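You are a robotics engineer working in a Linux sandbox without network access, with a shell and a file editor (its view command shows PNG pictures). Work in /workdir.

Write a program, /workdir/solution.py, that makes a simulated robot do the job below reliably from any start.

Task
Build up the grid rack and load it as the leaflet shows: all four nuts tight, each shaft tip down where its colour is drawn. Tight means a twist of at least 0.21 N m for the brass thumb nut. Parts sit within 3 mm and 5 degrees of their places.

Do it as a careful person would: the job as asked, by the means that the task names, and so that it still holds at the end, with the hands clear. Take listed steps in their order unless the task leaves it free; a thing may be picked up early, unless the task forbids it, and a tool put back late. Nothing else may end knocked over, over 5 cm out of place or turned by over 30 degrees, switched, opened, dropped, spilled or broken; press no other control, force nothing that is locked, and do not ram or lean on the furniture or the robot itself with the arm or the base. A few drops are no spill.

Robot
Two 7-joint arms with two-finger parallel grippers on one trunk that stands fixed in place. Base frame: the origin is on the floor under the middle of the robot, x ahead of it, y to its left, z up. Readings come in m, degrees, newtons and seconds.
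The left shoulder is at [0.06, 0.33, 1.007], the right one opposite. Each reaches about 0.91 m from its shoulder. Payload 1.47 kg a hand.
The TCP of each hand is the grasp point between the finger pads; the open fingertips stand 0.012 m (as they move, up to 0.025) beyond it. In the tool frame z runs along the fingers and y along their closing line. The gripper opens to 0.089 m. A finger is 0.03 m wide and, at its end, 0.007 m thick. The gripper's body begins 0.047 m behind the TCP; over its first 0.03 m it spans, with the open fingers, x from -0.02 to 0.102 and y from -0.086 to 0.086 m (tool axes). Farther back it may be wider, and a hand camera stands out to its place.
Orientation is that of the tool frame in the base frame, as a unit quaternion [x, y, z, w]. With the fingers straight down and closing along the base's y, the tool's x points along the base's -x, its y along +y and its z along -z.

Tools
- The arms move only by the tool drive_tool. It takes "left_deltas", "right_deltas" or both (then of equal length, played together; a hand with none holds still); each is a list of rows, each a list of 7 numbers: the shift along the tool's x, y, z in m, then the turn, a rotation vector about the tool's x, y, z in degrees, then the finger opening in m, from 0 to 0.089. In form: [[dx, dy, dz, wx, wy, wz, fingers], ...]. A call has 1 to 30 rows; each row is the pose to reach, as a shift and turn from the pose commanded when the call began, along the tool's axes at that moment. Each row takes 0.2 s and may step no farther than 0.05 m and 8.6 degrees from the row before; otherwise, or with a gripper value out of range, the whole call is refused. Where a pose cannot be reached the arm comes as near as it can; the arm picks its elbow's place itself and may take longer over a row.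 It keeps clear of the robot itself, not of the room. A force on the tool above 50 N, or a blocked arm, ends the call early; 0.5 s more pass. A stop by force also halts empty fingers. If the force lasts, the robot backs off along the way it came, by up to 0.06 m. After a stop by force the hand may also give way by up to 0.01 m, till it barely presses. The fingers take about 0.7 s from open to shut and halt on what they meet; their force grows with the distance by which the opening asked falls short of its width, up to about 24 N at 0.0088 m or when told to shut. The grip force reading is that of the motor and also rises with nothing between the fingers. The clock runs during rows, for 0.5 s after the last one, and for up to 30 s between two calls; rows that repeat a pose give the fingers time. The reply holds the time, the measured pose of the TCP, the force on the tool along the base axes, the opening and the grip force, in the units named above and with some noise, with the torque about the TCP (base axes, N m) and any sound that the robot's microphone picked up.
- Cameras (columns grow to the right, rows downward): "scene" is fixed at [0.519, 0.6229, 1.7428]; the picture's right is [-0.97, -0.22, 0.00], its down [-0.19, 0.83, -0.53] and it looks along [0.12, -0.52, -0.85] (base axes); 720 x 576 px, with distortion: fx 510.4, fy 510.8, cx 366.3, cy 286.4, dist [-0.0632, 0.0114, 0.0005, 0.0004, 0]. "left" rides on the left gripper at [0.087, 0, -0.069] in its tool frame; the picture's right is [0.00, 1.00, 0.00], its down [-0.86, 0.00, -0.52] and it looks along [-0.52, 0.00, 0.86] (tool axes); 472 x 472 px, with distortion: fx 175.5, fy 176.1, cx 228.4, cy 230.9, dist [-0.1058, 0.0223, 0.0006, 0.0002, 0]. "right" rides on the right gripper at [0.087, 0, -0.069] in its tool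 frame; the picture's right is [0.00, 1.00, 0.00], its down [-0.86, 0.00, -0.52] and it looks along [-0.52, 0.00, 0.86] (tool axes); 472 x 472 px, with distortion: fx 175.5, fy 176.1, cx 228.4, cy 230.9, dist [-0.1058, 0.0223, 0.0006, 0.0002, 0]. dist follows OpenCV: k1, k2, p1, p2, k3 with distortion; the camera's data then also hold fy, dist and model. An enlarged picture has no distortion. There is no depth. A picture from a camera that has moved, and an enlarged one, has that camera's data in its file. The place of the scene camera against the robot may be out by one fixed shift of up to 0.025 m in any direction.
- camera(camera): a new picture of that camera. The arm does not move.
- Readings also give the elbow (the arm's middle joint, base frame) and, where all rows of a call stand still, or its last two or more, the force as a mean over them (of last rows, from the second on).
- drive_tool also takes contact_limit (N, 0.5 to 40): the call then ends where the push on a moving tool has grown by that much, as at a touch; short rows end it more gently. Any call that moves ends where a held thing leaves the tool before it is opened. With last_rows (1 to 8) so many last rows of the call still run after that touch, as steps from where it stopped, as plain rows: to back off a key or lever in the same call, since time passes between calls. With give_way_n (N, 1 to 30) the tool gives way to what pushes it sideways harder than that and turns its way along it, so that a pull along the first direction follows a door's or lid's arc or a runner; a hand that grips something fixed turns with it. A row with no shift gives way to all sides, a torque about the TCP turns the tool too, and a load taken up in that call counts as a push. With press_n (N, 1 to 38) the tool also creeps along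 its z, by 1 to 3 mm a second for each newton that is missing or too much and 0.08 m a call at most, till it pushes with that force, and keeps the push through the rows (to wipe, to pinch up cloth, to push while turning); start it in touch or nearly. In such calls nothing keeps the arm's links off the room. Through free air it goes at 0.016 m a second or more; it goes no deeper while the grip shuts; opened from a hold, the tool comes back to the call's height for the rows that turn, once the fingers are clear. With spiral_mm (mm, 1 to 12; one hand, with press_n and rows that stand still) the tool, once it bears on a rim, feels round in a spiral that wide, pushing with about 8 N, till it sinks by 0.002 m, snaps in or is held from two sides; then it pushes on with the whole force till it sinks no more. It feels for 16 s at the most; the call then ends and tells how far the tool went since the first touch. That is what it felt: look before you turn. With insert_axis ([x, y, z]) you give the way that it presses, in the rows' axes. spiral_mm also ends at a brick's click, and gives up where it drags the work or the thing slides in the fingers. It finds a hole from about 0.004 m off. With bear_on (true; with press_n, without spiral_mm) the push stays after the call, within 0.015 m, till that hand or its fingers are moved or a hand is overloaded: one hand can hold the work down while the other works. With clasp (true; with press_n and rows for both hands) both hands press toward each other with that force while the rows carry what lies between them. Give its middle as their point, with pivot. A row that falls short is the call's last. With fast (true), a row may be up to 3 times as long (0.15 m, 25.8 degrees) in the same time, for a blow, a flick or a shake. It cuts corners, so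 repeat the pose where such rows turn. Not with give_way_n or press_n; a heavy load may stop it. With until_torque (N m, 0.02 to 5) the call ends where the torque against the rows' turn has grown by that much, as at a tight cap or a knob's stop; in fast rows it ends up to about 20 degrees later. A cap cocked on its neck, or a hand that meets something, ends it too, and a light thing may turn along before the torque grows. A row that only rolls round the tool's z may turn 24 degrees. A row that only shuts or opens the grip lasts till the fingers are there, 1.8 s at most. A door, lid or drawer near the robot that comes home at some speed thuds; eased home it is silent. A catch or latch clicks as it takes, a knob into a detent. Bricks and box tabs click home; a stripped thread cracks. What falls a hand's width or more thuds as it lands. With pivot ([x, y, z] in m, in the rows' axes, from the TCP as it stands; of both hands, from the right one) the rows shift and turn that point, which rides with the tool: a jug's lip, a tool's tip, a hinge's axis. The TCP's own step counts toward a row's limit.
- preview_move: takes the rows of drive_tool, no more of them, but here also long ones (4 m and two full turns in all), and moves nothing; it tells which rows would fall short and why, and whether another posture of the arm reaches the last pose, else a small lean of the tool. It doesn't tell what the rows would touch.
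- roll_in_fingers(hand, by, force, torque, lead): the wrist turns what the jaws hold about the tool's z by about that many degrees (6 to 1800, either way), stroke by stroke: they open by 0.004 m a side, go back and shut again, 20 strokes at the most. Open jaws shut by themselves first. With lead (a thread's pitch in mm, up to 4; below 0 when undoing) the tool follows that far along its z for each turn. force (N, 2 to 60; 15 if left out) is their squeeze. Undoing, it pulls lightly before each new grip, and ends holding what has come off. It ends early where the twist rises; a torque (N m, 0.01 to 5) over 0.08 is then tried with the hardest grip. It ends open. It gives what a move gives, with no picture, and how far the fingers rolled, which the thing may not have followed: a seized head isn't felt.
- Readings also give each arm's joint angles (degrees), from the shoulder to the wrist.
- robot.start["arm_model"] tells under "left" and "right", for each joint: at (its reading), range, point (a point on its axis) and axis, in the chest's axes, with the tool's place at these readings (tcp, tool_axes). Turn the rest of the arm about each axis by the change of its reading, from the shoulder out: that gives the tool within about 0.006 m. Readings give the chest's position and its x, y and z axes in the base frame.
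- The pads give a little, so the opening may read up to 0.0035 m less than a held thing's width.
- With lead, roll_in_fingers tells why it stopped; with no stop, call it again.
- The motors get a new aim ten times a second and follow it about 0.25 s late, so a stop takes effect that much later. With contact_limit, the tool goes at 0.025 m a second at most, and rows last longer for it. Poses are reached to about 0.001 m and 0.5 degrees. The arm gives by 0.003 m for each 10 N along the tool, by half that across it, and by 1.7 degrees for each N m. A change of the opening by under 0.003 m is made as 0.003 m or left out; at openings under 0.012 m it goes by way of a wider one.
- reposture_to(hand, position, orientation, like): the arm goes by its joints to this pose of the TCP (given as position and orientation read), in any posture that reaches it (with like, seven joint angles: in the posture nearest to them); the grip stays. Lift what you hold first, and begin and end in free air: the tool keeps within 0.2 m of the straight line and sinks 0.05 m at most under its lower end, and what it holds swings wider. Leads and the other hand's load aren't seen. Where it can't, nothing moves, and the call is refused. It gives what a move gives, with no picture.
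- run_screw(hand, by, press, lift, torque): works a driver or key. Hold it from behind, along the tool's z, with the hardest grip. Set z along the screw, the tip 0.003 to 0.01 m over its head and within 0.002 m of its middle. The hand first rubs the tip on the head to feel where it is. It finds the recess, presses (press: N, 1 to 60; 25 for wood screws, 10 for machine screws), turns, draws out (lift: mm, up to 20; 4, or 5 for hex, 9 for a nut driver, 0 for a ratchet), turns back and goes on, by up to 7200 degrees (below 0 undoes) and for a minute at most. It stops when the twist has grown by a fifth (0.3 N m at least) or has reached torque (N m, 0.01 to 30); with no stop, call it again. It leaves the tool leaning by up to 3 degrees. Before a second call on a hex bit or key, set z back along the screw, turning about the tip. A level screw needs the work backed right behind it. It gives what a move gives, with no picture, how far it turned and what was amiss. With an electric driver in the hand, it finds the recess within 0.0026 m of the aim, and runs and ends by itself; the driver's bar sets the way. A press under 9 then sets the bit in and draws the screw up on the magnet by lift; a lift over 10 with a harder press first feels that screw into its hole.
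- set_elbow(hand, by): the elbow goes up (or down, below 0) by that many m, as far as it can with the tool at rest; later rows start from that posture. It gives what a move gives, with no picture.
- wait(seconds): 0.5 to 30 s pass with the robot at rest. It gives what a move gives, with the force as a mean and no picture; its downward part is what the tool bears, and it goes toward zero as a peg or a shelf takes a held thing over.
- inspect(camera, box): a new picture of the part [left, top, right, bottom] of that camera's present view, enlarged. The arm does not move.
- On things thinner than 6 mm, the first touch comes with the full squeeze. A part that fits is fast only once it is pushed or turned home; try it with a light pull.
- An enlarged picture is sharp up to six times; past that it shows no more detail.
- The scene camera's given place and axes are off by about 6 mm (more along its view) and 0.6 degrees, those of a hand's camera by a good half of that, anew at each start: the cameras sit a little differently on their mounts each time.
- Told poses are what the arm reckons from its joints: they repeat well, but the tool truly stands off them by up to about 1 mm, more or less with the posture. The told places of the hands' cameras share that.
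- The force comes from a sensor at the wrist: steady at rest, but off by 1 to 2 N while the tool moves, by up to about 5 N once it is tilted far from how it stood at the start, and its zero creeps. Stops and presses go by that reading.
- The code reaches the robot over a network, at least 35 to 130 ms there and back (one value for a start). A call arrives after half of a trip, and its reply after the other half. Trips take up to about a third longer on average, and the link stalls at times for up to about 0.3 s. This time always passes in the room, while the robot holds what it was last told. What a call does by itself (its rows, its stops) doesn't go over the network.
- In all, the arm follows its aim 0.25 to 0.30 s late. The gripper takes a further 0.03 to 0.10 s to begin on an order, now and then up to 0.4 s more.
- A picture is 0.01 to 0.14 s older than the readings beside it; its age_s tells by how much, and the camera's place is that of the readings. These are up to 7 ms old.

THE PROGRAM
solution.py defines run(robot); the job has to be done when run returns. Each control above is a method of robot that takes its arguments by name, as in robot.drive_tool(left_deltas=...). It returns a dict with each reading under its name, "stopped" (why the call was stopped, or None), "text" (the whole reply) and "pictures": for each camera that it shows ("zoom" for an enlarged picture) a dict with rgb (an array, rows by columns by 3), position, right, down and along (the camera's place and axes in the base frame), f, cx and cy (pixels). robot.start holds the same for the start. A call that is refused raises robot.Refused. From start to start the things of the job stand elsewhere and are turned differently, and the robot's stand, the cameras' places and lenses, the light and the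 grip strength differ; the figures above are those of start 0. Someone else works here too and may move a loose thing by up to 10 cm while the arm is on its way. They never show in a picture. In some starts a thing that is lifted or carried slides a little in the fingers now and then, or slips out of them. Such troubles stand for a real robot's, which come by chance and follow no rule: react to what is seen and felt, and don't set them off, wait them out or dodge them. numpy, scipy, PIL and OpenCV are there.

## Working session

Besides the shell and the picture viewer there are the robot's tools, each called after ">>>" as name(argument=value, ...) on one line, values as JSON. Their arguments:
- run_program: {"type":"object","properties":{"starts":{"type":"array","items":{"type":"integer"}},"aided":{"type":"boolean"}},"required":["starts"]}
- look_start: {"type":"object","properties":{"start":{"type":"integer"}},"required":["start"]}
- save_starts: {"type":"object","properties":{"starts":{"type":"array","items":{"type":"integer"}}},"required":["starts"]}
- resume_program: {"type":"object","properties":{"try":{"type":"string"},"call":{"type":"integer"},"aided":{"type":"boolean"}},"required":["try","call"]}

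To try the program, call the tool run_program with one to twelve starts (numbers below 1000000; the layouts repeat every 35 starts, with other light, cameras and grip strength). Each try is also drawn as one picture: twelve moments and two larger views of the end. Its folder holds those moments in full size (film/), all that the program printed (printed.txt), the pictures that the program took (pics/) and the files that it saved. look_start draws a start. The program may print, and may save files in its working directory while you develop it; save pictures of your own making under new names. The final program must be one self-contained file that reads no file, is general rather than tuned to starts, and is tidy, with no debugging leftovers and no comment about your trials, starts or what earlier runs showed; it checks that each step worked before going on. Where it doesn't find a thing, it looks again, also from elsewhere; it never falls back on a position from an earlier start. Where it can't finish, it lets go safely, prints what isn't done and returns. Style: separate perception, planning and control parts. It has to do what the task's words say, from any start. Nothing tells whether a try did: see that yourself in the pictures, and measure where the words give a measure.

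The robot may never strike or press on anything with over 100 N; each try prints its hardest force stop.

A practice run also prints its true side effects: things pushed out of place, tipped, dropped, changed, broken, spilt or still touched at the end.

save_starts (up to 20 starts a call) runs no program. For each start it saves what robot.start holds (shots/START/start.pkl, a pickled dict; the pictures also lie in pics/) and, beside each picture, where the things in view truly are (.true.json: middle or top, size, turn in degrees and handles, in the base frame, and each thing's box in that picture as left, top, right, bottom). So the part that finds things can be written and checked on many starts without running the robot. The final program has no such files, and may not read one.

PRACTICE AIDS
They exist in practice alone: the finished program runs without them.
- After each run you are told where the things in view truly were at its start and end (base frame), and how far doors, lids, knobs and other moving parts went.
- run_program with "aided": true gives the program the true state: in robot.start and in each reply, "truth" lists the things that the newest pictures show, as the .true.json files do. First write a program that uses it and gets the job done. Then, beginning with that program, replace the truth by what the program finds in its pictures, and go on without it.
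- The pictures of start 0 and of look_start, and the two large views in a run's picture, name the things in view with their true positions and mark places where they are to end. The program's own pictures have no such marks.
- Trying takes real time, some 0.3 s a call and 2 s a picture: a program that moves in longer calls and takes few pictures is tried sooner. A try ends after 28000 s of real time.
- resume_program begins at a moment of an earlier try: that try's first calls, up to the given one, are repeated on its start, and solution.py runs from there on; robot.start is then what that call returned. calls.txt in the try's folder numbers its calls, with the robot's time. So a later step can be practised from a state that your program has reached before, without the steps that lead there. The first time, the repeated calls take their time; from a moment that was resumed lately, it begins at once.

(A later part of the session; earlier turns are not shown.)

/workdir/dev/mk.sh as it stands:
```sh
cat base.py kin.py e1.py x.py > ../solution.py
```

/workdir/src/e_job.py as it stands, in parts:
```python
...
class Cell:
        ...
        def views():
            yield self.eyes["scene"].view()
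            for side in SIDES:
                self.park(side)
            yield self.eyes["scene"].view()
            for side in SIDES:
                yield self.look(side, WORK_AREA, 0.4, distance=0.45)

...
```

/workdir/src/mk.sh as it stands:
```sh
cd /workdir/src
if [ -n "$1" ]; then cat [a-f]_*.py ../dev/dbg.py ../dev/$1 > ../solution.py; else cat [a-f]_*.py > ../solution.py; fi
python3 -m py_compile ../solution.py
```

>>> run_program(starts=[0,2,12], aided=true)

```text
start 0: the program ran to its end; ended at 176 s after 110 calls; force stops 0; side effects: none; picture: runs/021_start0/film.png
truly, at the start (base frame, m): grid plate middle [0.73, 0.41, 0.763], turned -90.0 degrees; tall spacer middle [0.582, 0.487, 0.799], turned -90.0 degrees; tall spacer middle [0.582, 0.422, 0.799], turned -90.0 degrees; tall spacer middle [0.582, 0.357, 0.799], turned -90.0 degrees; tall spacer middle [0.582, 0.292, 0.799], turned -90.0 degrees; red banded shaft middle [0.66, -0.14, 0.78], turned 0.0 degrees; blue banded shaft middle [0.66, -0.198, 0.78], turned 0.0 degrees; blue banded shaft middle [0.66, -0.256, 0.78], turned 0.0 degrees; red banded shaft middle [0.66, -0.314, 0.78], turned 0.0 degrees; blue banded shaft middle [0.66, -0.372, 0.78], turned 0.0 degrees; red banded shaft middle [0.66, -0.43, 0.78], turned 0.0 degrees; brass thumb nut middle [0.561, 0.2, 0.747], turned 134.0 degrees; brass thumb nut middle [0.583, 0.147, 0.747], turned 173.0 degrees; brass thumb nut middle [0.55, -0.004, 0.747], turned -95.0 degrees; brass thumb nut middle [0.819, -0.169, 0.747], turned 11.0 degrees
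truly, at the end (base frame, m): grid plate middle [0.73, 0.41, 0.763], turned -90.0 degrees; tall spacer middle [0.646, -0.038, 0.834], turned -132.0 degrees; tall spacer middle [0.795, 0.199, 0.834], turned -105.0 degrees; tall spacer middle [0.794, -0.039, 0.834], turned -123.0 degrees; tall spacer middle [0.603, 0.148, 0.751], turned -175.0 degrees; red banded shaft middle [0.66, -0.14, 0.78], turned 0.0 degrees; blue banded shaft middle [0.66, -0.198, 0.78], turned 0.0 degrees; blue banded shaft middle [0.66, -0.256, 0.78], turned 0.0 degrees; red banded shaft middle [0.66, -0.314, 0.78], turned 0.0 degrees; blue banded shaft middle [0.66, -0.372, 0.78], turned 0.0 degrees; red banded shaft middle [0.66, -0.43, 0.78], turned 0.0 degrees; brass thumb nut middle [0.561, 0.2, 0.747], turned 134.0 degrees; brass thumb nut middle [0.581, 0.116, 0.747], turned -158.0 degrees; brass thumb nut middle [0.55, -0.004, 0.747], turned -95.0 degrees; brass thumb nut middle [0.819, -0.169, 0.747], turned 11.0 degrees
! fit_spacer 52 the held part left the fingers
! fit_spacer 107 the left hand did not get where it was sent (out of reach)
! fit_spacer 108 the left hand did not get where it was sent (out of reach)
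! fit_spacer 109 the left hand did not get where it was sent (out of reach)
! fit_spacer 110 the left hand did not get where it was sent (out of reach)
Not done: the left hand did not get where it was sent (out of reach)

start 2: the program ran to its end; ended at 622 s after 285 calls; force stops 0; side effects: none; picture: runs/021_start2/film.png
truly, at the start (base frame, m): grid plate middle [0.73, 0.41, 0.763], turned -90.0 degrees; tall spacer middle [0.582, 0.487, 0.799], turned -90.0 degrees; tall spacer middle [0.582, 0.422, 0.799], turned -90.0 degrees; tall spacer middle [0.582, 0.357, 0.799], turned -90.0 degrees; tall spacer middle [0.582, 0.292, 0.799], turned -90.0 degrees; red banded shaft middle [0.66, -0.14, 0.78], turned 0.0 degrees; blue banded shaft middle [0.66, -0.198, 0.78], turned 0.0 degrees; blue banded shaft middle [0.66, -0.256, 0.78], turned 0.0 degrees; red banded shaft middle [0.66, -0.314, 0.78], turned 0.0 degrees; blue banded shaft middle [0.66, -0.372, 0.78], turned 0.0 degrees; red banded shaft middle [0.66, -0.43, 0.78], turned 0.0 degrees; brass thumb nut middle [0.58, 0.055, 0.747], turned -98.0 degrees; brass thumb nut middle [0.563, 0.199, 0.747], turned -115.0 degrees; brass thumb nut middle [0.583, 0.25, 0.747], turned -79.0 degrees; brass thumb nut middle [0.572, -0.026, 0.747], turned -33.0 degrees
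truly, at the end (base frame, m): grid plate middle [0.721, 0.079, 0.888], turned -90.0 degrees; tall spacer middle [0.647, 0.199, 0.834], turned -111.0 degrees; tall spacer middle [0.646, -0.039, 0.834], turned -127.0 degrees; tall spacer middle [0.795, 0.199, 0.834], turned -102.0 degrees; tall spacer middle [0.794, -0.04, 0.834], turned -115.0 degrees; red banded shaft middle [0.66, -0.14, 0.78], turned 0.0 degrees; blue banded shaft middle [0.66, -0.198, 0.78], turned 0.0 degrees; blue banded shaft middle [0.66, -0.256, 0.78], turned 0.0 degrees; red banded shaft middle [0.66, -0.314, 0.78], turned 0.0 degrees; blue banded shaft middle [0.66, -0.372, 0.78], turned 0.0 degrees; red banded shaft middle [0.66, -0.43, 0.78], turned 0.0 degrees; brass thumb nut middle [0.794, 0.199, 0.904], turned -124.0 degrees; brass thumb nut middle [0.563, 0.199, 0.747], turned -115.0 degrees; brass thumb nut middle [0.583, 0.25, 0.747], turned -79.0 degrees; brass thumb nut middle [0.57, -0.074, 0.747], turned -57.0 degrees; leaflet middle [1.078, 0.138, 0.873], turned -74.0 degrees
! start_nut 150 the fingers missed the part
! tighten 215 drive_tool was refused: row 1 steps farther than a row can; nothing moved
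! tighten 216 the left hand did not get where it was sent (out of reach)
! tighten 284 drive_tool was refused: row 1 steps farther than a row can; nothing moved
! tighten 285 the left hand did not get where it was sent (out of reach)
Not done: the left hand did not get where it was sent (out of reach)

start 12: the program ran to its end; ended at 796 s after 361 calls; force stops 0; side effects: none; picture: runs/021_start12/film.png
truly, at the start (base frame, m): grid plate middle [0.73, 0.41, 0.763], turned -90.0 degrees; tall spacer middle [0.582, 0.487, 0.799], turned -90.0 degrees; tall spacer middle [0.582, 0.422, 0.799], turned -90.0 degrees; tall spacer middle [0.582, 0.357, 0.799], turned -90.0 degrees; tall spacer middle [0.582, 0.292, 0.799], turned -90.0 degrees; red banded shaft middle [0.66, -0.14, 0.78], turned 0.0 degrees; blue banded shaft middle [0.66, -0.198, 0.78], turned 0.0 degrees; blue banded shaft middle [0.66, -0.256, 0.78], turned 0.0 degrees; red banded shaft middle [0.66, -0.314, 0.78], turned 0.0 degrees; blue banded shaft middle [0.66, -0.372, 0.78], turned 0.0 degrees; red banded shaft middle [0.66, -0.43, 0.78], turned 0.0 degrees; brass thumb nut middle [0.867, 0.199, 0.747], turned -29.0 degrees; brass thumb nut middle [0.572, 0.096, 0.747], turned -152.0 degrees; brass thumb nut middle [0.546, 0.235, 0.747], turned 61.0 degrees; brass thumb nut middle [0.569, -0.066, 0.747], turned -120.0 degrees
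truly, at the end (base frame, m): grid plate middle [0.721, 0.08, 0.888], turned -90.0 degrees; tall spacer middle [0.646, 0.199, 0.834], turned -111.0 degrees; tall spacer middle [0.646, -0.038, 0.834], turned -127.0 degrees; tall spacer middle [0.794, 0.199, 0.834], turned -102.0 degrees; tall spacer middle [0.794, -0.04, 0.834], turned -114.0 degrees; red banded shaft middle [0.66, -0.14, 0.78], turned 0.0 degrees; blue banded shaft middle [0.66, -0.198, 0.78], turned 0.0 degrees; blue banded shaft middle [0.66, -0.256, 0.78], turned 0.0 degrees; red banded shaft middle [0.66, -0.314, 0.78], turned 0.0 degrees; blue banded shaft middle [0.66, -0.372, 0.78], turned 0.0 degrees; red banded shaft middle [0.66, -0.43, 0.78], turned 0.0 degrees; brass thumb nut middle [0.867, 0.199, 0.747], turned -29.0 degrees; brass thumb nut middle [0.572, 0.096, 0.747], turned -152.0 degrees; brass thumb nut middle [0.794, 0.199, 0.904], turned -13.0 degrees; brass thumb nut middle [0.569, -0.066, 0.747], turned -120.0 degrees; leaflet middle [1.043, 0.112, 0.873], turned -98.0 degrees
! drag_nut 48 the nut was not where it had been
! free_nuts 48 the nut was not where it had been
! tighten 288 the nut does not get tight
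! tighten 289 the left hand did not get where it was sent (out of reach)
! tighten 360 drive_tool was refused: row 1 steps farther than a row can; nothing moved
! tighten 361 the left hand did not get where it was sent (out of reach)
Not done: the left hand did not get where it was sent (out of reach)
```

```bash
cd /workdir
cat > dev/lg.py <<'E'
import sys,re
# lg.py run_start from to [width]: compact log
d,a,b=sys.argv[1],int(sys.argv[2]),int(sys.argv[3]); W=int(sys.argv[4]) if len(sys.argv)>4 else 210; n=0
for l in open(f'/workdir/runs/{d}/log.txt'):
    m=re.match(r'#(\d+)',l)
    if m: n=int(m[1])
    if a<=n<=b and not re.match(r'#\d+ (inspect|camera)',l):
        l=l.replace(', ',',').replace('drive_tool ','').replace("'","").replace('_deltas: ','').replace('contact_limit: ','cl').replace('0.','.').rstrip()
        print(l[:W])
E
python3 dev/lg.py 021_start0 44 72; python3 dev/lg.py 021_start0 105 110
```

```text
#44 t63 {left1} p[.572,.3856,1.0798] q[-70,-17,57,114,19,57,-13] F[-.1,-.2,.0] T[.03,-.02,.01] w.0452 g.0
#45 t67 reposture_to {hand: left} p[.5805,.2912,1.0788] q[-78,-21,61,117,-121,-32,128] F[.3,-.4,.8] T[.05,.12,.06] w.0452 g.1
#46 t70 {left6} p[.5802,.2908,.8885] q[2,6,2,130,-171,8,172] F[.3,.1,.6] T[.0,.1,.0] w.0452 g.1
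   T ll spacer [.582,.292,.799] yaw -9.0 tilt 0 [.746,.852]
>> locate [[58.6,291.3,851.4]] -> [581.9,291.3,853.9]
#48 t72 {left1} p[.5815,.2913,.8839] q[1,6,2,130,-172,8,173] F[-.1,.0,1.0] T[.01,.11,.01] w.0452 g.0
#49 t75 {left9,cl5.0} p[.5825,.2913,.84] q[-14,12,17,132,-168,16,166] F[-.1,.2,.6] T[.0,.06,.0] w.0452 g.1
#50 t76 {left1} p[.5827,.2914,.8403] q[-14,12,17,132,-168,16,166] F[.2,.3,.8] T[.04,.09,.03] w.0226 g23.9
#51 t78 {left7} p[.5815,.2918,.8896] q[-28,7,31,130,-165,8,163] F[.1,.5,-.7] T[-.01,.04,-.02] w.0226 g23.7
#52 t82 {left21} p[.614,.2332,1.012] q[-90,26,100,130,-94,19,76] F[-.2,-.2,.8] T[.03,.08,.05] w.0 g19.3 heard: thud | stopped in row 8 (left hand): the held thing left the tool; the commanded pose is now the me
!! fit_spacer the held part left the fingers
== fit_spacer [[.074 -.119]]
#53 t83 {left2} p[.6136,.233,1.0794] q[-96,32,112,128,-79,28,60] F[.4,.2,.6] T[.0,.1,-.02] w.0452 g.0
#54 t86 reposture_to {hand: left} p[.5802,.3565,1.0787] q[31,-23,-37,140,-46,9,33] F[.3,.0,.8] T[.02,.12,.03] w.0452 g.2
#55 t89 {left6} p[.5815,.3553,.8878] q[-44,14,44,152,12,-35,-17] F[.7,.0,1.0] T[.01,.2,.02] w.0452 g.1
   T ll spacer [.582,.357,.799] yaw -9.0 tilt 0 [.746,.852]
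>> locate [[58.7,356.7,851.4]] -> [582.0,356.8,853.9]
#57 t90 {left1} p[.5822,.358,.8853] q[-42,15,43,151,14,-35,-18] F[.6,-.5,.5] T[.06,.11,.09] w.0452 g.0
#58 t92 {left10,cl5.0} p[.5818,.3566,.84] q[-38,26,39,150,13,-44,-23] F[.2,-.1,.7] T[.02,.1,.04] w.0452 g.1
#59 t93 {left1} p[.5817,.3566,.8393] q[-38,26,39,150,13,-44,-23] F[.2,.0,.9] T[.06,.12,.05] w.0226 g24.3
#60 t95 {left7} p[.5821,.3568,.89] q[-43,14,43,152,11,-34,-16] F[.1,.1,-.4] T[.01,.08,.01] w.0226 g24.6
#61 t102 {left23} p[.7571,-.0223,1.016] q[-2,41,37,82,-59,18,39] F[.2,.5,-.3] T[.0,.08,-.04] w.0226 g24.0
>> locate [[793.1,-4.0,905.4]] -> [794.8,-4.3,905.4]
   T ll spacer [.758,-.022,.976] yaw -118.0 tilt 1 [.923,1.03]
>> locate [[757.4,-22.4,103.6]] -> [757.5,-24.0,1029.3]
>> locate [[757.9,-23.2,923.3]] -> [757.7,-22.9,923.3]
#64 t103 {left3} p[.7944,-.0388,1.0042] q[2,51,37,69,-57,21,33] F[-.1,.6,-.5] T[-.03,.03,-.04] w.0226 g23.8
#65 t104 {left1} p[.7942,-.0389,1.0027] q[2,51,37,68,-56,21,33] F[1.0,.7,-.8] T[-.04,.11,-.1] w.0226 g23.9
#66 t106 {left7,cl4.0} p[.794,-.0386,.9876] q[2,51,36,69,-58,19,34] F[.2,.9,-.7] T[-.03,.05,-.08] w.0226 g24.2
#67 t111 {left23,cl7.0} p[.7944,-.0388,.8744] q[8,60,24,68,-69,8,49] F[.1,.8,-1.0] T[-.05,.0,-.07] w.0222 g23.4
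#68 t112 {left1} p[.7944,-.0388,.8745] q[8,60,24,68,-69,8,49] F[.1,.9,.0] T[-.06,.0,-.08] w.0449 g.1
#69 t113 {left2} p[.7941,-.039,.9347] q[5,55,30,70,-63,14,41] F[.2,.2,.7] T[.05,.07,-.01] w.0449 g.0
   T ll spacer [.794,-.039,.834] yaw -123.0 tilt 0 [.78,.887]
>> locate [[793.1,-4.0,885.4]] -> [794.3,-4.1,885.4]
== fit_spacer [[.074 .119]]
#71 t115 {left5} p[.7949,-.0392,1.08] q[1,49,44,62,-52,31,25] F[.4,.7,.4] T[-.03,.06,-.08] w.0449 g.0
#72 t118 reposture_to {hand: left} p[.5823,.4222,1.0789] q[-97,-15,66,115,-118,-34,117] F[-.6,.5,.7] T[-.03,.04,-.02] w.0449 g.1
#105 t172 {left2} p[.6456,-.039,.934] q[174,-52,-110,95,75,-42,-105] F[.4,1.0,.5] T[-.03,.06,-.1] w.0449 g.0
   T ll spacer [.646,-.038,.834] yaw -132.0 tilt 0 [.78,.887]
>> locate [[645.1,-39.8,885.4]] -> [646.2,-39.7,885.4]
== fit_spacer [[-.074 .119]]
#107 t174 {left5} p[.6452,-.039,1.0442] q[175,-59,-91,76,84,-59,-131] F[.7,.5,.5] T[-.01,.1,-.06] w.0885 g.0 left hand out of reach,approached as far as the arm can: row 4 (row 4: joint 1 at its end (1 is at th
!! fit_spacer the left hand did not get where it was sent (out of reach)
== fit_spacer [[-.074 .119]]
#108 t174 {left2} p[.6455,-.0381,1.0474] q[176,-60,-89,75,83,-61,-132] F[.2,.7,.2] T[-.03,.02,-.06] w.0889 g.1 left hand out of reach,approached as far as the arm can: row 1 (row 1: joint 1 at its end (1 is at 
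!! fit_spacer the left hand did not get where it was sent (out of reach)
== fit_spacer [[-.074 .119]]
#109 t175 {left1} p[.6457,-.0378,1.0501] q[176,-60,-89,74,83,-61,-133] F[.3,.4,.0] T[-.02,.02,-.04] w.0889 g.0 left hand out of reach,approached as far as the arm can: row 1 (row 1: joint 1 at its end (1 is at 
!! fit_spacer the left hand did not get where it was sent (out of reach)
== fit_spacer [[-.074 .119]]
#110 t176 {left1} p[.6453,-.0373,1.0526] q[175,-58,-91,75,86,-59,-132] F[.5,.5,-.2] T[-.03,.0,-.06] w.0889 g.0 left hand out of reach,approached as far as the arm can: row 1 (row 1: joint 1 at its end (1 is at 
!! fit_spacer the left hand did not get where it was sent (out of reach)
```

```bash
cd /workdir && ls && wc -l src/* dev/*.py && cat src/a_head.py src/c_plan.py
```

```text
__pycache__
dev
mont.py
pics
runs
shots
solution.py
src
start0
t2.py
truth.txt
   150 src/a_head.py
   421 src/b_see.py
   400 src/c_plan.py
   196 src/d_control.py
   564 src/e_job.py
     3 src/mk.sh
    51 dev/base.py
    33 dev/dbg.py
    39 dev/e1.py
    26 dev/fit1.py
    14 dev/fit2.py
    23 dev/geo.py
    18 dev/iktest.py
    21 dev/kin.py
     9 dev/lg.py
    13 dev/m.py
    23 dev/ov.py
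     5 dev/t1.py
    19 dev/t2.py
    28 dev/t3.py
     7 dev/t4.py
     7 dev/t5.py
    17 dev/t6.py
    11 dev/t7.py
    17 dev/t8.py
    15 dev/t9.py
    34 dev/tk.py
    37 dev/vis.py
    12 dev/x.py
    28 dev/x1.py
    20 dev/x2.py
    24 dev/x3.py
    21 dev/x4.py
    17 dev/x5.py
    19 dev/x6.py
    27 dev/x7.py
    47 dev/y.py
  2416 total
"""Builds the grid rack and loads it as the leaflet shows.

The file has four parts: perception (pictures to places), planning (places to
tool poses and arm postures), control (poses to robot calls) and the job.
Lengths are in metres, angles in degrees, forces in newtons.
"""
import copy
import itertools
from collections import namedtuple

import cv2
import numpy as np
from scipy.optimize import least_squares
from scipy.spatial.transform import Rotation

# ---------------------------------------------------------------------------
# Sizes of the parts. The rack's frame has its origin in the middle of the
# lower plate's top face, x toward the back row and y to the left.
# ---------------------------------------------------------------------------
PLATE_HALF = (0.090, 0.135)
PLATE_THICKNESS = 0.003
PLATE_STAND_HEIGHT = 0.022
CELLS = [(i * 0.0413, j * 0.0792) for i in (1, -1) for j in (1, 0, -1)]
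CORNERS = [(i * 0.074, j * 0.119) for i in (1, -1) for j in (-1, 1)]
SQUARE_HALF = 0.0143
CELL_RADIUS = 0.0223
CORNER_HOLE_RADIUS = 0.0052
NEST_HALF = (0.100, 0.165)
NEST_DEPTH = 0.037
TABLE_DEPTH = 0.040
STUD_RADIUS = 0.004
STUD_TOP_RADIUS = 0.0032
STUD_HEIGHT = 0.126
SPACER_RADIUS = 0.0113
SPACER_MOUTH_RADIUS = 0.0055
SPACER_BORE_RADIUS = 0.0045
SPACER_LENGTH = 0.106
SPACER_STAND_HEIGHT = 0.006
DECK_HEIGHT = SPACER_LENGTH + PLATE_THICKNESS
NUT_RADIUS = 0.014
NUT_BORE_RADIUS = 0.0049
NUT_HEIGHT = 0.015
THREAD_PITCH = 0.00125
SHAFT_LENGTH = 0.180
HEAD_RADIUS = 0.022
HEAD_LENGTH = 0.044
BODY_RADIUS = 0.016
# A shaft's frame has its origin in the middle of the cap and z pointing out of it.
# Its round stretches, as depths under the cap and a radius:
SHAFT_CAP = (0.0, 0.0073, 0.0222)
SHAFT_WAIST = (0.010, 0.025, 0.0196)
SHAFT_BAND = (0.028, 0.039, 0.0222)
SHAFT_BODY = (0.056, 0.095, 0.0158)
SHAFT_TIP = (0.154, 0.180, 0.007)
# The leaflet's board leans back; its view from above is drawn to scale.
LEAFLET_SLANT = 60.0
LEAFLET_HALF = (0.152, 0.212)
LEAFLET_MIDDLE_FROM_MAP = (0.087, 0.151)
MAP_HEIGHT = 0.060
MAP_SCALE = 0.277

# The hand, in the tool frame.
FINGER_HALF_WIDTH = 0.015
FINGER_THICKNESS = 0.007
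FULL_OPENING = 0.089
CAMERA_IN_TOOL = np.array([0.087, 0.0, -0.069])

SIDES = ("left", "right")
SHAFT_COLOURS = ("red", "blue")
UP = np.array([0.0, 0.0, 1.0])

Pose = namedtuple("Pose", "p R")


class Failure(Exception):
    """A step could not be done."""


def unit(vector):
    vector = np.asarray(vector, float)
    return vector / np.linalg.norm(vector)


def rotation(axis, degrees):
    return Rotation.from_rotvec(unit(axis) * np.radians(degrees)).as_matrix()


def heading(vector):
    return np.degrees(np.arctan2(vector[1], vector[0]))


def level(yaw):
    """The level unit vector with this heading."""
    return np.array([np.cos(np.radians(yaw)), np.sin(np.radians(yaw)), 0.0])


def wrapped(degrees, period=360.0):
    return (degrees + period / 2) % period - period / 2


def angle_between(first, second):
    return np.degrees(Rotation.from_matrix(first.T @ second).magnitude())


def upright(position, yaw):
    return Pose(np.asarray(position, float), rotation(UP, yaw))


def at(frame, x, y, z=0.0):
    """A point of a frame, in base coordinates."""
    return frame.p + frame.R @ np.array([x, y, z])


def shifted(pose, shift):
    return Pose(pose.p + shift, pose.R)


def turned(pose, centre, axis, degrees):
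    turn = rotation(axis, degrees)
    return Pose(centre + turn @ (pose.p - centre), turn @ pose.R)


def nudged(pose, change):
    """A pose after a shift and a rotation vector (radians) in its own axes."""
    return Pose(pose.p + pose.R @ change[:3], pose.R @ cv2.Rodrigues(np.array(change[3:6], float))[0])


def compose(first, second):
    return Pose(first.p + first.R @ second.p, first.R @ second.R)


def inverse(pose):
    return Pose(-pose.R.T @ pose.p, pose.R.T)


def between(start, end, step, angle):
    """Poses that lead from start to end in even steps, without the start."""
    turn = Rotation.from_matrix(start.R.T @ end.R).as_rotvec()
    count = max(np.linalg.norm(end.p - start.p) / step, np.degrees(np.linalg.norm(turn)) / angle)
    count = max(1, int(np.ceil(count)))
    return [Pose(start.p + (end.p - start.p) * k / count,
                 start.R @ Rotation.from_rotvec(turn * k / count).as_matrix())
            for k in range(1, count + 1)]


def along(poses, step, angle):
    """The way through the poses in even steps, without the first pose."""
    return [pose for a, b in zip(poses, poses[1:]) for pose in between(a, b, step, angle)]


# ---------------------------------------------------------------------------
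# Planning
# ---------------------------------------------------------------------------
def tool_axes(yaw, tilt):
    """The tool with its camera on top and its closing line level, leaning from
    straight down by tilt so that it points toward the heading yaw."""
    return rotation(UP, yaw) @ rotation([0, 1, 0], -tilt) @ np.diag([1.0, -1.0, -1.0])


def tool_at(point, yaw, tilt, in_tool=(0.0, 0.0, 0.0)):
    """The tool pose that brings a point of the tool frame to the given point."""
    axes = tool_axes(yaw, tilt)
    return Pose(np.asarray(point, float) - axes @ np.asarray(in_tool, float), axes)


def fingertip(opening):
    """How far the fingertips stand beyond the TCP; they swing on links."""
    return np.sqrt(0.055 ** 2 - (opening / 2 - 0.009) ** 2) - 0.030


def low_corner(opening):
    """The lowest corner of the pads of a leaning tool, in the tool frame."""
    return np.array([-FINGER_HALF_WIDTH, 0.0, fingertip(opening)])


def finger_spheres(opening):
    tip, half = fingertip(opening), opening / 2
    return np.array([(x, side * (half + 0.0035), tip - back, 0.004) for side in (-1, 1)
                     for x in (-0.0115, 0.0, 0.0115) for back in (0.0035, 0.013, 0.024, 0.035)])


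def hand_spheres(opening):
    """The hand without its pads as rows of x, y, z and radius in the tool frame."""
    tip, half = fingertip(opening), opening / 2
    spheres = [(0.090, 0, -0.073, 0.022), (0.060, 0, -0.095, 0.012), (0, 0, -0.067, 0.021),
               (-0.046, 0, -0.094, 0.022), (-0.046, 0, -0.115, 0.022),
               (0, 0, -0.165, 0.042), (0, 0, -0.205, 0.044), (0, 0, -0.245, 0.046)]
    for side in (-1, 1):
        spheres += [(0, side * (half + 0.011), tip - 0.047, 0.013),
                    (0, side * (half + 0.023), tip - 0.061, 0.014),
                    (0, side * (half + 0.061) / 2, (tip - 0.152) / 2, 0.014),
                    (0, side * 0.031, -0.067, 0.021), (0, side * 0.022, -0.095, 0.032),
                    (0, side * 0.012, -0.130, 0.040)]
    return np.array(spheres, float)


Box = namedtuple("Box", "frame half")
Grip = namedtuple("Grip", "side pose approach space merit")
Drag = namedtuple("Drag", "side pose shift merit")


def post(foot, radius, height):
    return Box(upright(foot + UP * height / 2, 0.0), np.array([radius, radius, height / 2]))


def slab(frame, half, bottom, top):
    return Box(Pose(at(frame, 0, 0, (bottom + top) / 2), frame.R),
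               np.array([half[0], half[1], (top - bottom) / 2]))


def clearance(centres, radii, boxes):
    """The least gap between spheres (the last axis but one) and the boxes."""
    gap = np.full(centres.shape[:-1], np.inf)
    for box in boxes:
        out = np.abs((centres - box.frame.p) @ box.frame.R) - box.half
        distance = np.linalg.norm(np.maximum(out, 0), axis=-1) + np.minimum(out.max(-1), 0)
        gap = np.minimum(gap, distance)
    return (gap - radii).min(-1)


def stacked(poses):
    return Pose(np.array([pose.p for pose in poses]), np.array([pose.R for pose in poses]))


def gaps(many, spheres, boxes):
    """The clearance of spheres that ride on the tool, for each of many stacked poses."""
    return clearance(many.p[:, None] + spheres[:, :3] @ many.R.transpose(0, 2, 1), spheres[:, 3], boxes)


def tool_clearance(poses, spheres, boxes):
    return gaps(stacked(poses), spheres, boxes).min()


class ArmModel:
    """Kinematics of one arm; every method works on many postures at once."""

    def __init__(self, start, side):
        self.side, model = side, start["arm_model"][side]
        chest, axes = np.array(start["chest position"]), np.array(start["chest axes"])
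        self.zero = np.array(model["at"])
        self.low, self.high = np.array(model["range"]).T
        self.points = chest + np.array(model["point"]) @ axes
        self.axes = np.array([unit(axis) for axis in model["axis"]]) @ axes
        self.tcp = chest + np.array(model["tcp"]) @ axes
        self.tool = Rotation.from_matrix((np.array(model["tool_axes"]) @ axes).T).as_matrix()
        self.cross = np.array([np.cross(np.eye(3), axis) for axis in self.axes])
        self.shoulder = self.points[0]
        self.stretch = (np.linalg.norm(self.points[3] - self.shoulder)
                        + np.linalg.norm(self.points[4] - self.points[3]))
        wrist = self.tool.T @ (self.tcp - self.points[4])
        self.wrist_back, self.wrist_aside = wrist[2], np.hypot(wrist[0], wrist[1])

    def bearing(self, point):
        return heading(point - self.shoulder)

    def spare_reach(self, pose):
        """How much farther the arm could stretch with the tool at this pose."""
        forward = pose.R[..., 2]
        back = pose.p - forward * self.wrist_back - self.shoulder
        ahead = (back * forward).sum(-1)
        aside = np.linalg.norm(np.cross(back, forward), axis=-1)
        return self.stretch - np.hypot(ahead, aside - self.wrist_aside)

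    def forward(self, joints):
        """TCP, tool axes, and a point and an axis for each joint."""
        change = np.radians(joints - self.zero)[:, :, None, None]
        turns = np.eye(3) + np.sin(change) * self.cross + (1 - np.cos(change)) * (self.cross @ self.cross)
        turn, shift = np.tile(np.eye(3), (len(joints), 1, 1)), np.zeros((len(joints), 3))
        points, axes = [], []
        for k in range(7):
            points.append(turn @ self.points[k] + shift)
            axes.append(turn @ self.axes[k])
            turn = turn @ turns[:, k]
            shift = points[-1] - turn @ self.points[k]
        return turn @ self.tcp + shift, turn @ self.tool, np.stack(points, 1), np.stack(axes, 1)

    def solve(self, pose, joints, rounds):
        """Least joint motion toward a pose, as the arm itself moves; also gives the miss."""
        for k in range(rounds + 1):
            tcp, tool, points, axes = self.forward(joints)
            turn = Rotation.from_matrix(pose.R @ tool.transpose(0, 2, 1)).as_rotvec()
            error = np.hstack([pose.p - tcp, 0.2 * turn])
            miss = np.linalg.norm(error, axis=1)
            if k == rounds or miss.max() < 2e-4:
                break
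            jacobian = np.concatenate([np.cross(axes, tcp[:, None] - points), 0.2 * axes], 2)
            normal = jacobian.transpose(0, 2, 1) @ jacobian
            normal += (2e-5 + 0.1 * miss ** 2)[:, None, None] * np.eye(6)
            step = np.degrees(jacobian @ np.linalg.solve(normal, error[:, :, None]))[:, :, 0]
            step /= np.maximum(1, np.abs(step).max(1, keepdims=True) / 15)
            joints = np.clip(joints + step, self.low + 3, self.high - 3)
        return joints, miss

    def postures(self, pose):
        """Many postures, with the elbow roughly on top, that reach a pose."""
        swing = self.zero[0] + self.axes[0, 2] * wrapped(
            self.bearing(pose.p) - heading(np.cross(self.axes[1], UP)))
        middle = np.array([wrapped(swing), 20, 0, 100, 0, 10, 0])
        spread = np.array([50, 40, 60, 40, 110, 70, 110])
        seeds = middle + spread * np.random.default_rng(0).uniform(-1, 1, (64, 7))
        joints, miss = self.solve(pose, np.vstack([middle, seeds]), 40)
        return joints[miss < 5e-4]

    def follow(self, joints, poses):
        """The postures along a way (poses by postures by 7) and the worst miss of each."""
        track, worst = [joints], np.zeros(len(joints))
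        for pose in poses:
            joints, miss = self.solve(pose, joints, 4)
            track.append(joints)
            worst = np.maximum(worst, miss)
        return np.array(track), worst

    def link_spheres(self, joints):
        """Centres and radii of spheres along the upper arm, the forearm and the wrist."""
        tcp, tool, points, _ = self.forward(joints)
        elbow, wrist = points[:, 3], points[:, 4]
        centres = [elbow + (wrist - elbow) * t for t in (0, 0.25, 0.5, 0.75, 1)]
        centres += [(elbow + self.shoulder) / 2, (wrist + tcp - tool[:, :, 2] * self.wrist_back) / 2]
        return np.stack(centres, 1), np.array([0.07, 0.06, 0.055, 0.052, 0.052, 0.07, 0.05])

    def all_spheres(self, joints, hand):
        """The links' spheres together with spheres that ride on the tool."""
        tcp, tool, _, _ = self.forward(joints)
        centres, radii = self.link_spheres(joints)
        riding = tcp[:, None] + hand[:, :3] @ tool.transpose(0, 2, 1)
        return np.concatenate([centres, riding], 1), np.concatenate([radii, hand[:, 3]])

    def strain(self, joints, poses, boxes):
        """How ill each posture suits the way through the poses; infinite if not at all."""
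        way = along(poses, 0.025, 6.0)
        track, miss = self.follow(joints, way)
        margin = np.minimum(track - self.low, self.high - track)
        cost = (np.maximum(0, 45 - margin.min(0)) ** 2).sum(1) / 400
        cost += np.maximum(0, 45 - track[:, :, 3].min(0)) ** 2 / 200
        if way:
            steps = np.linalg.norm(np.diff(track, axis=0), axis=2)
            cost += steps.mean(0) / 10 + steps.max(0) ** 2 / 400
        centres, radii = self.link_spheres(track.reshape(-1, 7))
        gap = clearance(centres, radii, boxes).reshape(track.shape[:2]).min(0)
        elbow = centres[:, 0].reshape(*track.shape[:2], 3) - self.shoulder
        wrist = centres[:, 4].reshape(*track.shape[:2], 3) - self.shoulder
        aside = np.cross(UP, wrist)
        swing = np.abs((elbow * aside).sum(2)) / np.linalg.norm(aside, axis=2)
        cost += (swing.max(0) / 0.12) ** 2 + np.maximum(0, 0.05 - gap) ** 2 / 0.0003
        cost += np.maximum(0, 0.03 - elbow[:, :, 2].min(0)) * 30
        return np.where((miss < 0.0015) & (gap > 0.005), cost, np.inf)

    def best_posture(self, poses, boxes, now):
        """The posture in which to begin the way through the poses, and its strain."""
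        joints = self.postures(poses[0])
        if not len(joints):
            return None, np.inf
        cost = self.strain(joints, poses, boxes)
        best = np.argmin(cost + np.abs(joints - now).max(1) / 150)
        return joints[best], cost[best]


class Bench:
    """Where the things are, as boxes that the arms keep clear of."""

    def __init__(self, rack):
        self.rack = rack
        self.things = {}

    @property
    def table(self):
        return self.rack.p[2] - TABLE_DEPTH

    def stud(self, corner, height=STUD_HEIGHT):
        return at(self.rack, *corner, height)

    def boxes(self, without=()):
        """The obstacles, but for the named ones."""
        things = {"table": [slab(self.rack, (1.0, 1.0), -0.2, -TABLE_DEPTH)],
                  "rack": [slab(self.rack, PLATE_HALF, -TABLE_DEPTH, 0), slab(self.rack, (0.075, 0.148), -TABLE_DEPTH, -0.01)],
                  "studs": [post(self.stud(corner, 0), STUD_RADIUS, STUD_HEIGHT) for corner in CORNERS],
                  **self.things}
        return [box for name, boxes in things.items() if name not in without for box in boxes]


def viewpoint(target, yaw, tilt, distance, slant=0.0):
    """The tool pose whose camera sees the target from this far, slanting from straight down."""
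    sight = rotation(level(yaw - 90), slant) @ -UP
    return tool_at(target - sight * distance, yaw, tilt, CAMERA_IN_TOOL)


def lifted(model, pose, height):
    """A pose raised to a height, and drawn toward the shoulder where the arm is too short."""
    pose = shifted(pose, UP * max(0.0, height - pose.p[2]))
    for _ in range(20):
        if model.spare_reach(pose) < 0.012:
            pose = shifted(pose, -0.01 * level(model.bearing(pose.p)))
    return pose


def clear_route(model, start, goal, spheres, boxes, table):
    """The lowest way from start to goal that keeps the hand and its load clear."""
    need = min(0.015, tool_clearance([start, goal], spheres, boxes) - 0.002)
    route = [start, goal]
    for height in table + np.arange(0.15, 0.45, 0.04):
        if tool_clearance(along(route, 0.01, 3.0), spheres, boxes) >= need:
            break
        route = [start, lifted(model, start, height), lifted(model, goal, height), goal]
    return route


def room(model, many, opening, bench):
    """How freely the hand stands at each of many poses; its pads may come close to the table."""
    fingers = gaps(many, finger_spheres(opening), bench.boxes(["table"]))
    body = gaps(many, hand_spheres(opening), bench.boxes())
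    return np.minimum(np.minimum(fingers, body), model.spare_reach(many) - 0.002)


def withdrawn(pose, distance, rise):
    """A pose, or many, drawn back along the fingers and raised."""
    return Pose(pose.p - pose.R[..., 2] * distance + UP * rise, pose.R)


def among(many, index):
    return Pose(many.p[index], many.R[index])


NUT_OPENING = 0.037
NUT_PAD_HEIGHT = 0.003
LEAST_SPACE = 0.0025
GRIP_ANGLES = np.array(list(itertools.product(range(-90, 91, 10), range(10, 66, 5))), float)
GRIP_AXES = np.array([tool_axes(swing, tilt) for swing, tilt in GRIP_ANGLES])
DRAG_AXES = np.concatenate([GRIP_AXES @ rotation(UP, roll) for roll in range(-90, 91, 15)])


def nut_pads(tilt):
    """The point of the tool frame that stands on a nut's axis, level with the pads' lowest corner."""
    inward = FINGER_HALF_WIDTH * np.clip(1 - np.asarray(tilt) / 35, 0.1, 1)
    slope = np.radians(tilt)
    return low_corner(2 * NUT_RADIUS) + (inward * np.array([np.cos(slope), 0 * slope, np.sin(slope)])).T


def nut_grips(model, nut, bench):
    """Ways for one arm to take the nut whose top is at this point, best first."""
    axes = rotation(UP, model.bearing(nut)) @ GRIP_AXES
    swing, tilt = GRIP_ANGLES.T
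    poses = Pose(nut + UP * (NUT_PAD_HEIGHT - NUT_HEIGHT) - (axes @ nut_pads(tilt)[:, :, None])[:, :, 0], axes)
    comfort = -np.abs(swing) / 25 - np.abs(tilt - 45) / 12
    chosen = np.argsort(-np.minimum(room(model, poses, NUT_OPENING, bench), 0.012) * 1000 - comfort)[:20]
    poses, comfort = among(poses, chosen), comfort[chosen]
    grips = []
    for back, rise in ((0.0, 0.05), (0.04, 0.025)):
        space = np.min([room(model, withdrawn(poses, back * share, rise * share), NUT_OPENING, bench)
                        for share in (0, 0.3, 0.6, 1)], axis=0)
        merit = np.minimum(space, 0.012) * 1000 + comfort - back * 10 - 20 * (space < LEAST_SPACE)
        grips += [Grip(model.side, among(poses, k), withdrawn(among(poses, k), back, rise), space[k], merit[k])
                  for k in range(len(space))]
    return sorted(grips, key=lambda grip: -grip.merit)


def nut_space(models, nut, bench):
    """How much room the roomiest grip on a nut leaves."""
    return max(grip.space for model in models for grip in nut_grips(model, nut, bench))


def nut_is_free(points, bench, gap):
    """Whether a nut on the table keeps this gap to all things with its top at each of the points."""
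    centres = (points - UP * NUT_HEIGHT / 2)[:, None]
    return clearance(centres, np.array([NUT_RADIUS]), bench.boxes(["table"])) > gap


def nut_drags(models, nut, bench):
    """Ways to hook a corner of the shut fingers into a nut's bore and drag it to more room, best first."""
    corners = np.array([(x * FINGER_HALF_WIDTH, y * FINGER_THICKNESS, fingertip(0.0)) for x in (-1, 1) for y in (-1, 1)])
    shifts = [level(yaw) * length for yaw in range(0, 360, 20) for length in (0.02, 0.04, 0.07, 0.11)]
    shifts = [shift for shift in shifts if nut_is_free(nut + np.outer(np.linspace(0.4, 1, 7), shift), bench, 0.003).all()]
    before, drags = nut_space(models, nut, bench), []
    for model in models:
        axes = rotation(UP, model.bearing(nut)) @ DRAG_AXES
        spots = corners @ axes.transpose(0, 2, 1)
        poses = Pose(nut - spots[np.arange(len(spots)), spots[:, :, 2].argmin(1)], axes)
        space = np.min([room(model, shifted(poses, UP * rise), 0.0, bench) for rise in (-0.001, 0.03)], axis=0)
        poses = among(poses, [k for k in np.argsort(-space)[:60] if space[k] > LEAST_SPACE])
        for shift in shifts if len(poses.p) else []:
            way = [shift * share - UP * 0.001 for share in np.linspace(0, 1, 7)] + [UP * 0.03, shift + UP * 0.03]
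            space = np.min([room(model, shifted(poses, step), 0.0, bench) for step in way], axis=0)
            after = nut_space(models, nut + shift, bench) if space.max() > LEAST_SPACE else before
            if after > before + 0.002:
                merit = min(space.max(), 0.007) + min(after, 0.01) - 0.02 * np.linalg.norm(shift)
                drags.append(Drag(model.side, among(poses, space.argmax()), shift, merit))
    return sorted(drags, key=lambda drag: -drag.merit)


def turning_axes(model, stud, bench):
    """Heading, tilt and half stroke with which an arm best turns the nut on a stud."""
    foot = stud + UP * (DECK_HEIGHT + NUT_PAD_HEIGHT - STUD_HEIGHT)
    for half, tilt in ((65, 0), (55, 10), (50, 20), (45, 30), (35, 30), (35, 40), (30, 48)):
        yaw = model.bearing(stud)
        stroke = [tool_at(foot, yaw + swing, tilt, nut_pads(tilt)) for swing in np.linspace(-half, half, 7)]
        way = [shifted(stroke[3], UP * 0.03), *stroke]
        if (model.spare_reach(stacked(way)).min() > 0.015
                and tool_clearance(way, hand_spheres(NUT_OPENING), bench.boxes()) > 0.005
                and model.best_posture(way, bench.boxes(), model.zero)[1] < 25):
            return yaw, tilt, half
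    return None


PLATE_OPENING = 0.0756
PLATE_WIDTH = 0.050


def plate_hold(lean, depth):
    """The tool's pose in the plate's frame, with one finger this deep in each of the middle holes."""
    axes = rotation([0, 1, 0], -lean) @ tool_axes(-90, 15 - lean / 2)
    tips = np.array([(x * FINGER_HALF_WIDTH, y * (PLATE_WIDTH / 2 + FINGER_THICKNESS), fingertip(PLATE_WIDTH))
                     for x in (-1, 1) for y in (-1, 1)])
    return Pose(axes[:, 2] * (-depth - (tips @ axes[2]).min()) / axes[2, 2], axes)


def plate_lean(model, rack, depth):
    """How far the tool has to lean forward, and the plate with it, to get over the studs."""
    for total in range(0, 25):
        pitch = np.clip(total - 6, 0, 4)
        plate = Pose(at(rack, 0, 0, STUD_HEIGHT + 0.008 + pitch * 0.0013), rack.R @ rotation([0, 1, 0], -pitch))
        if model.spare_reach(compose(plate, plate_hold(total - pitch, depth))) > 0.008:
            break
    return total - pitch, pitch


def rod(top, radius, length):
    """Spheres along a round part that runs down from the top of a frame."""
    depths = np.linspace(min(radius, length / 2), length - min(radius, length / 2), int(length / radius) + 1)
    return np.array([[*at(top, 0, 0, -depth), radius] for depth in depths])


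def sheet(frame):
    """Spheres all over the grid plate."""
    return np.array([[*at(frame, x * PLATE_HALF[0], y * PLATE_HALF[1]), 0.012]
                     for x in np.linspace(-0.9, 0.9, 9) for y in np.linspace(-0.93, 0.93, 13)])


def standing(tool, held, point):
    """The tool pose, turned least from this one, that stands a held part upright with its top at a point."""
    turn = Rotation.align_vectors([UP], [tool.R @ held.R[:, 2]])[0].as_matrix()
    return Pose(point - turn @ tool.R @ held.p, turn @ tool.R)


def search_pattern(yaw, step, rings, reach):
    """Level shifts by which to feel for a hole: rings round the aim, then along the heading yaw."""
    shifts = [np.zeros(3)]
    for k in range(1, rings + 1):
        shifts += [level(yaw + 60 * j / k) * step * k for j in sorted(range(6 * k), key=lambda j: abs(wrapped(60 * j / k, 180)))]
    return shifts + [level(yaw) * far * sign for far in np.arange(step * (rings + 1), reach, step) for sign in (1, -1)]
```

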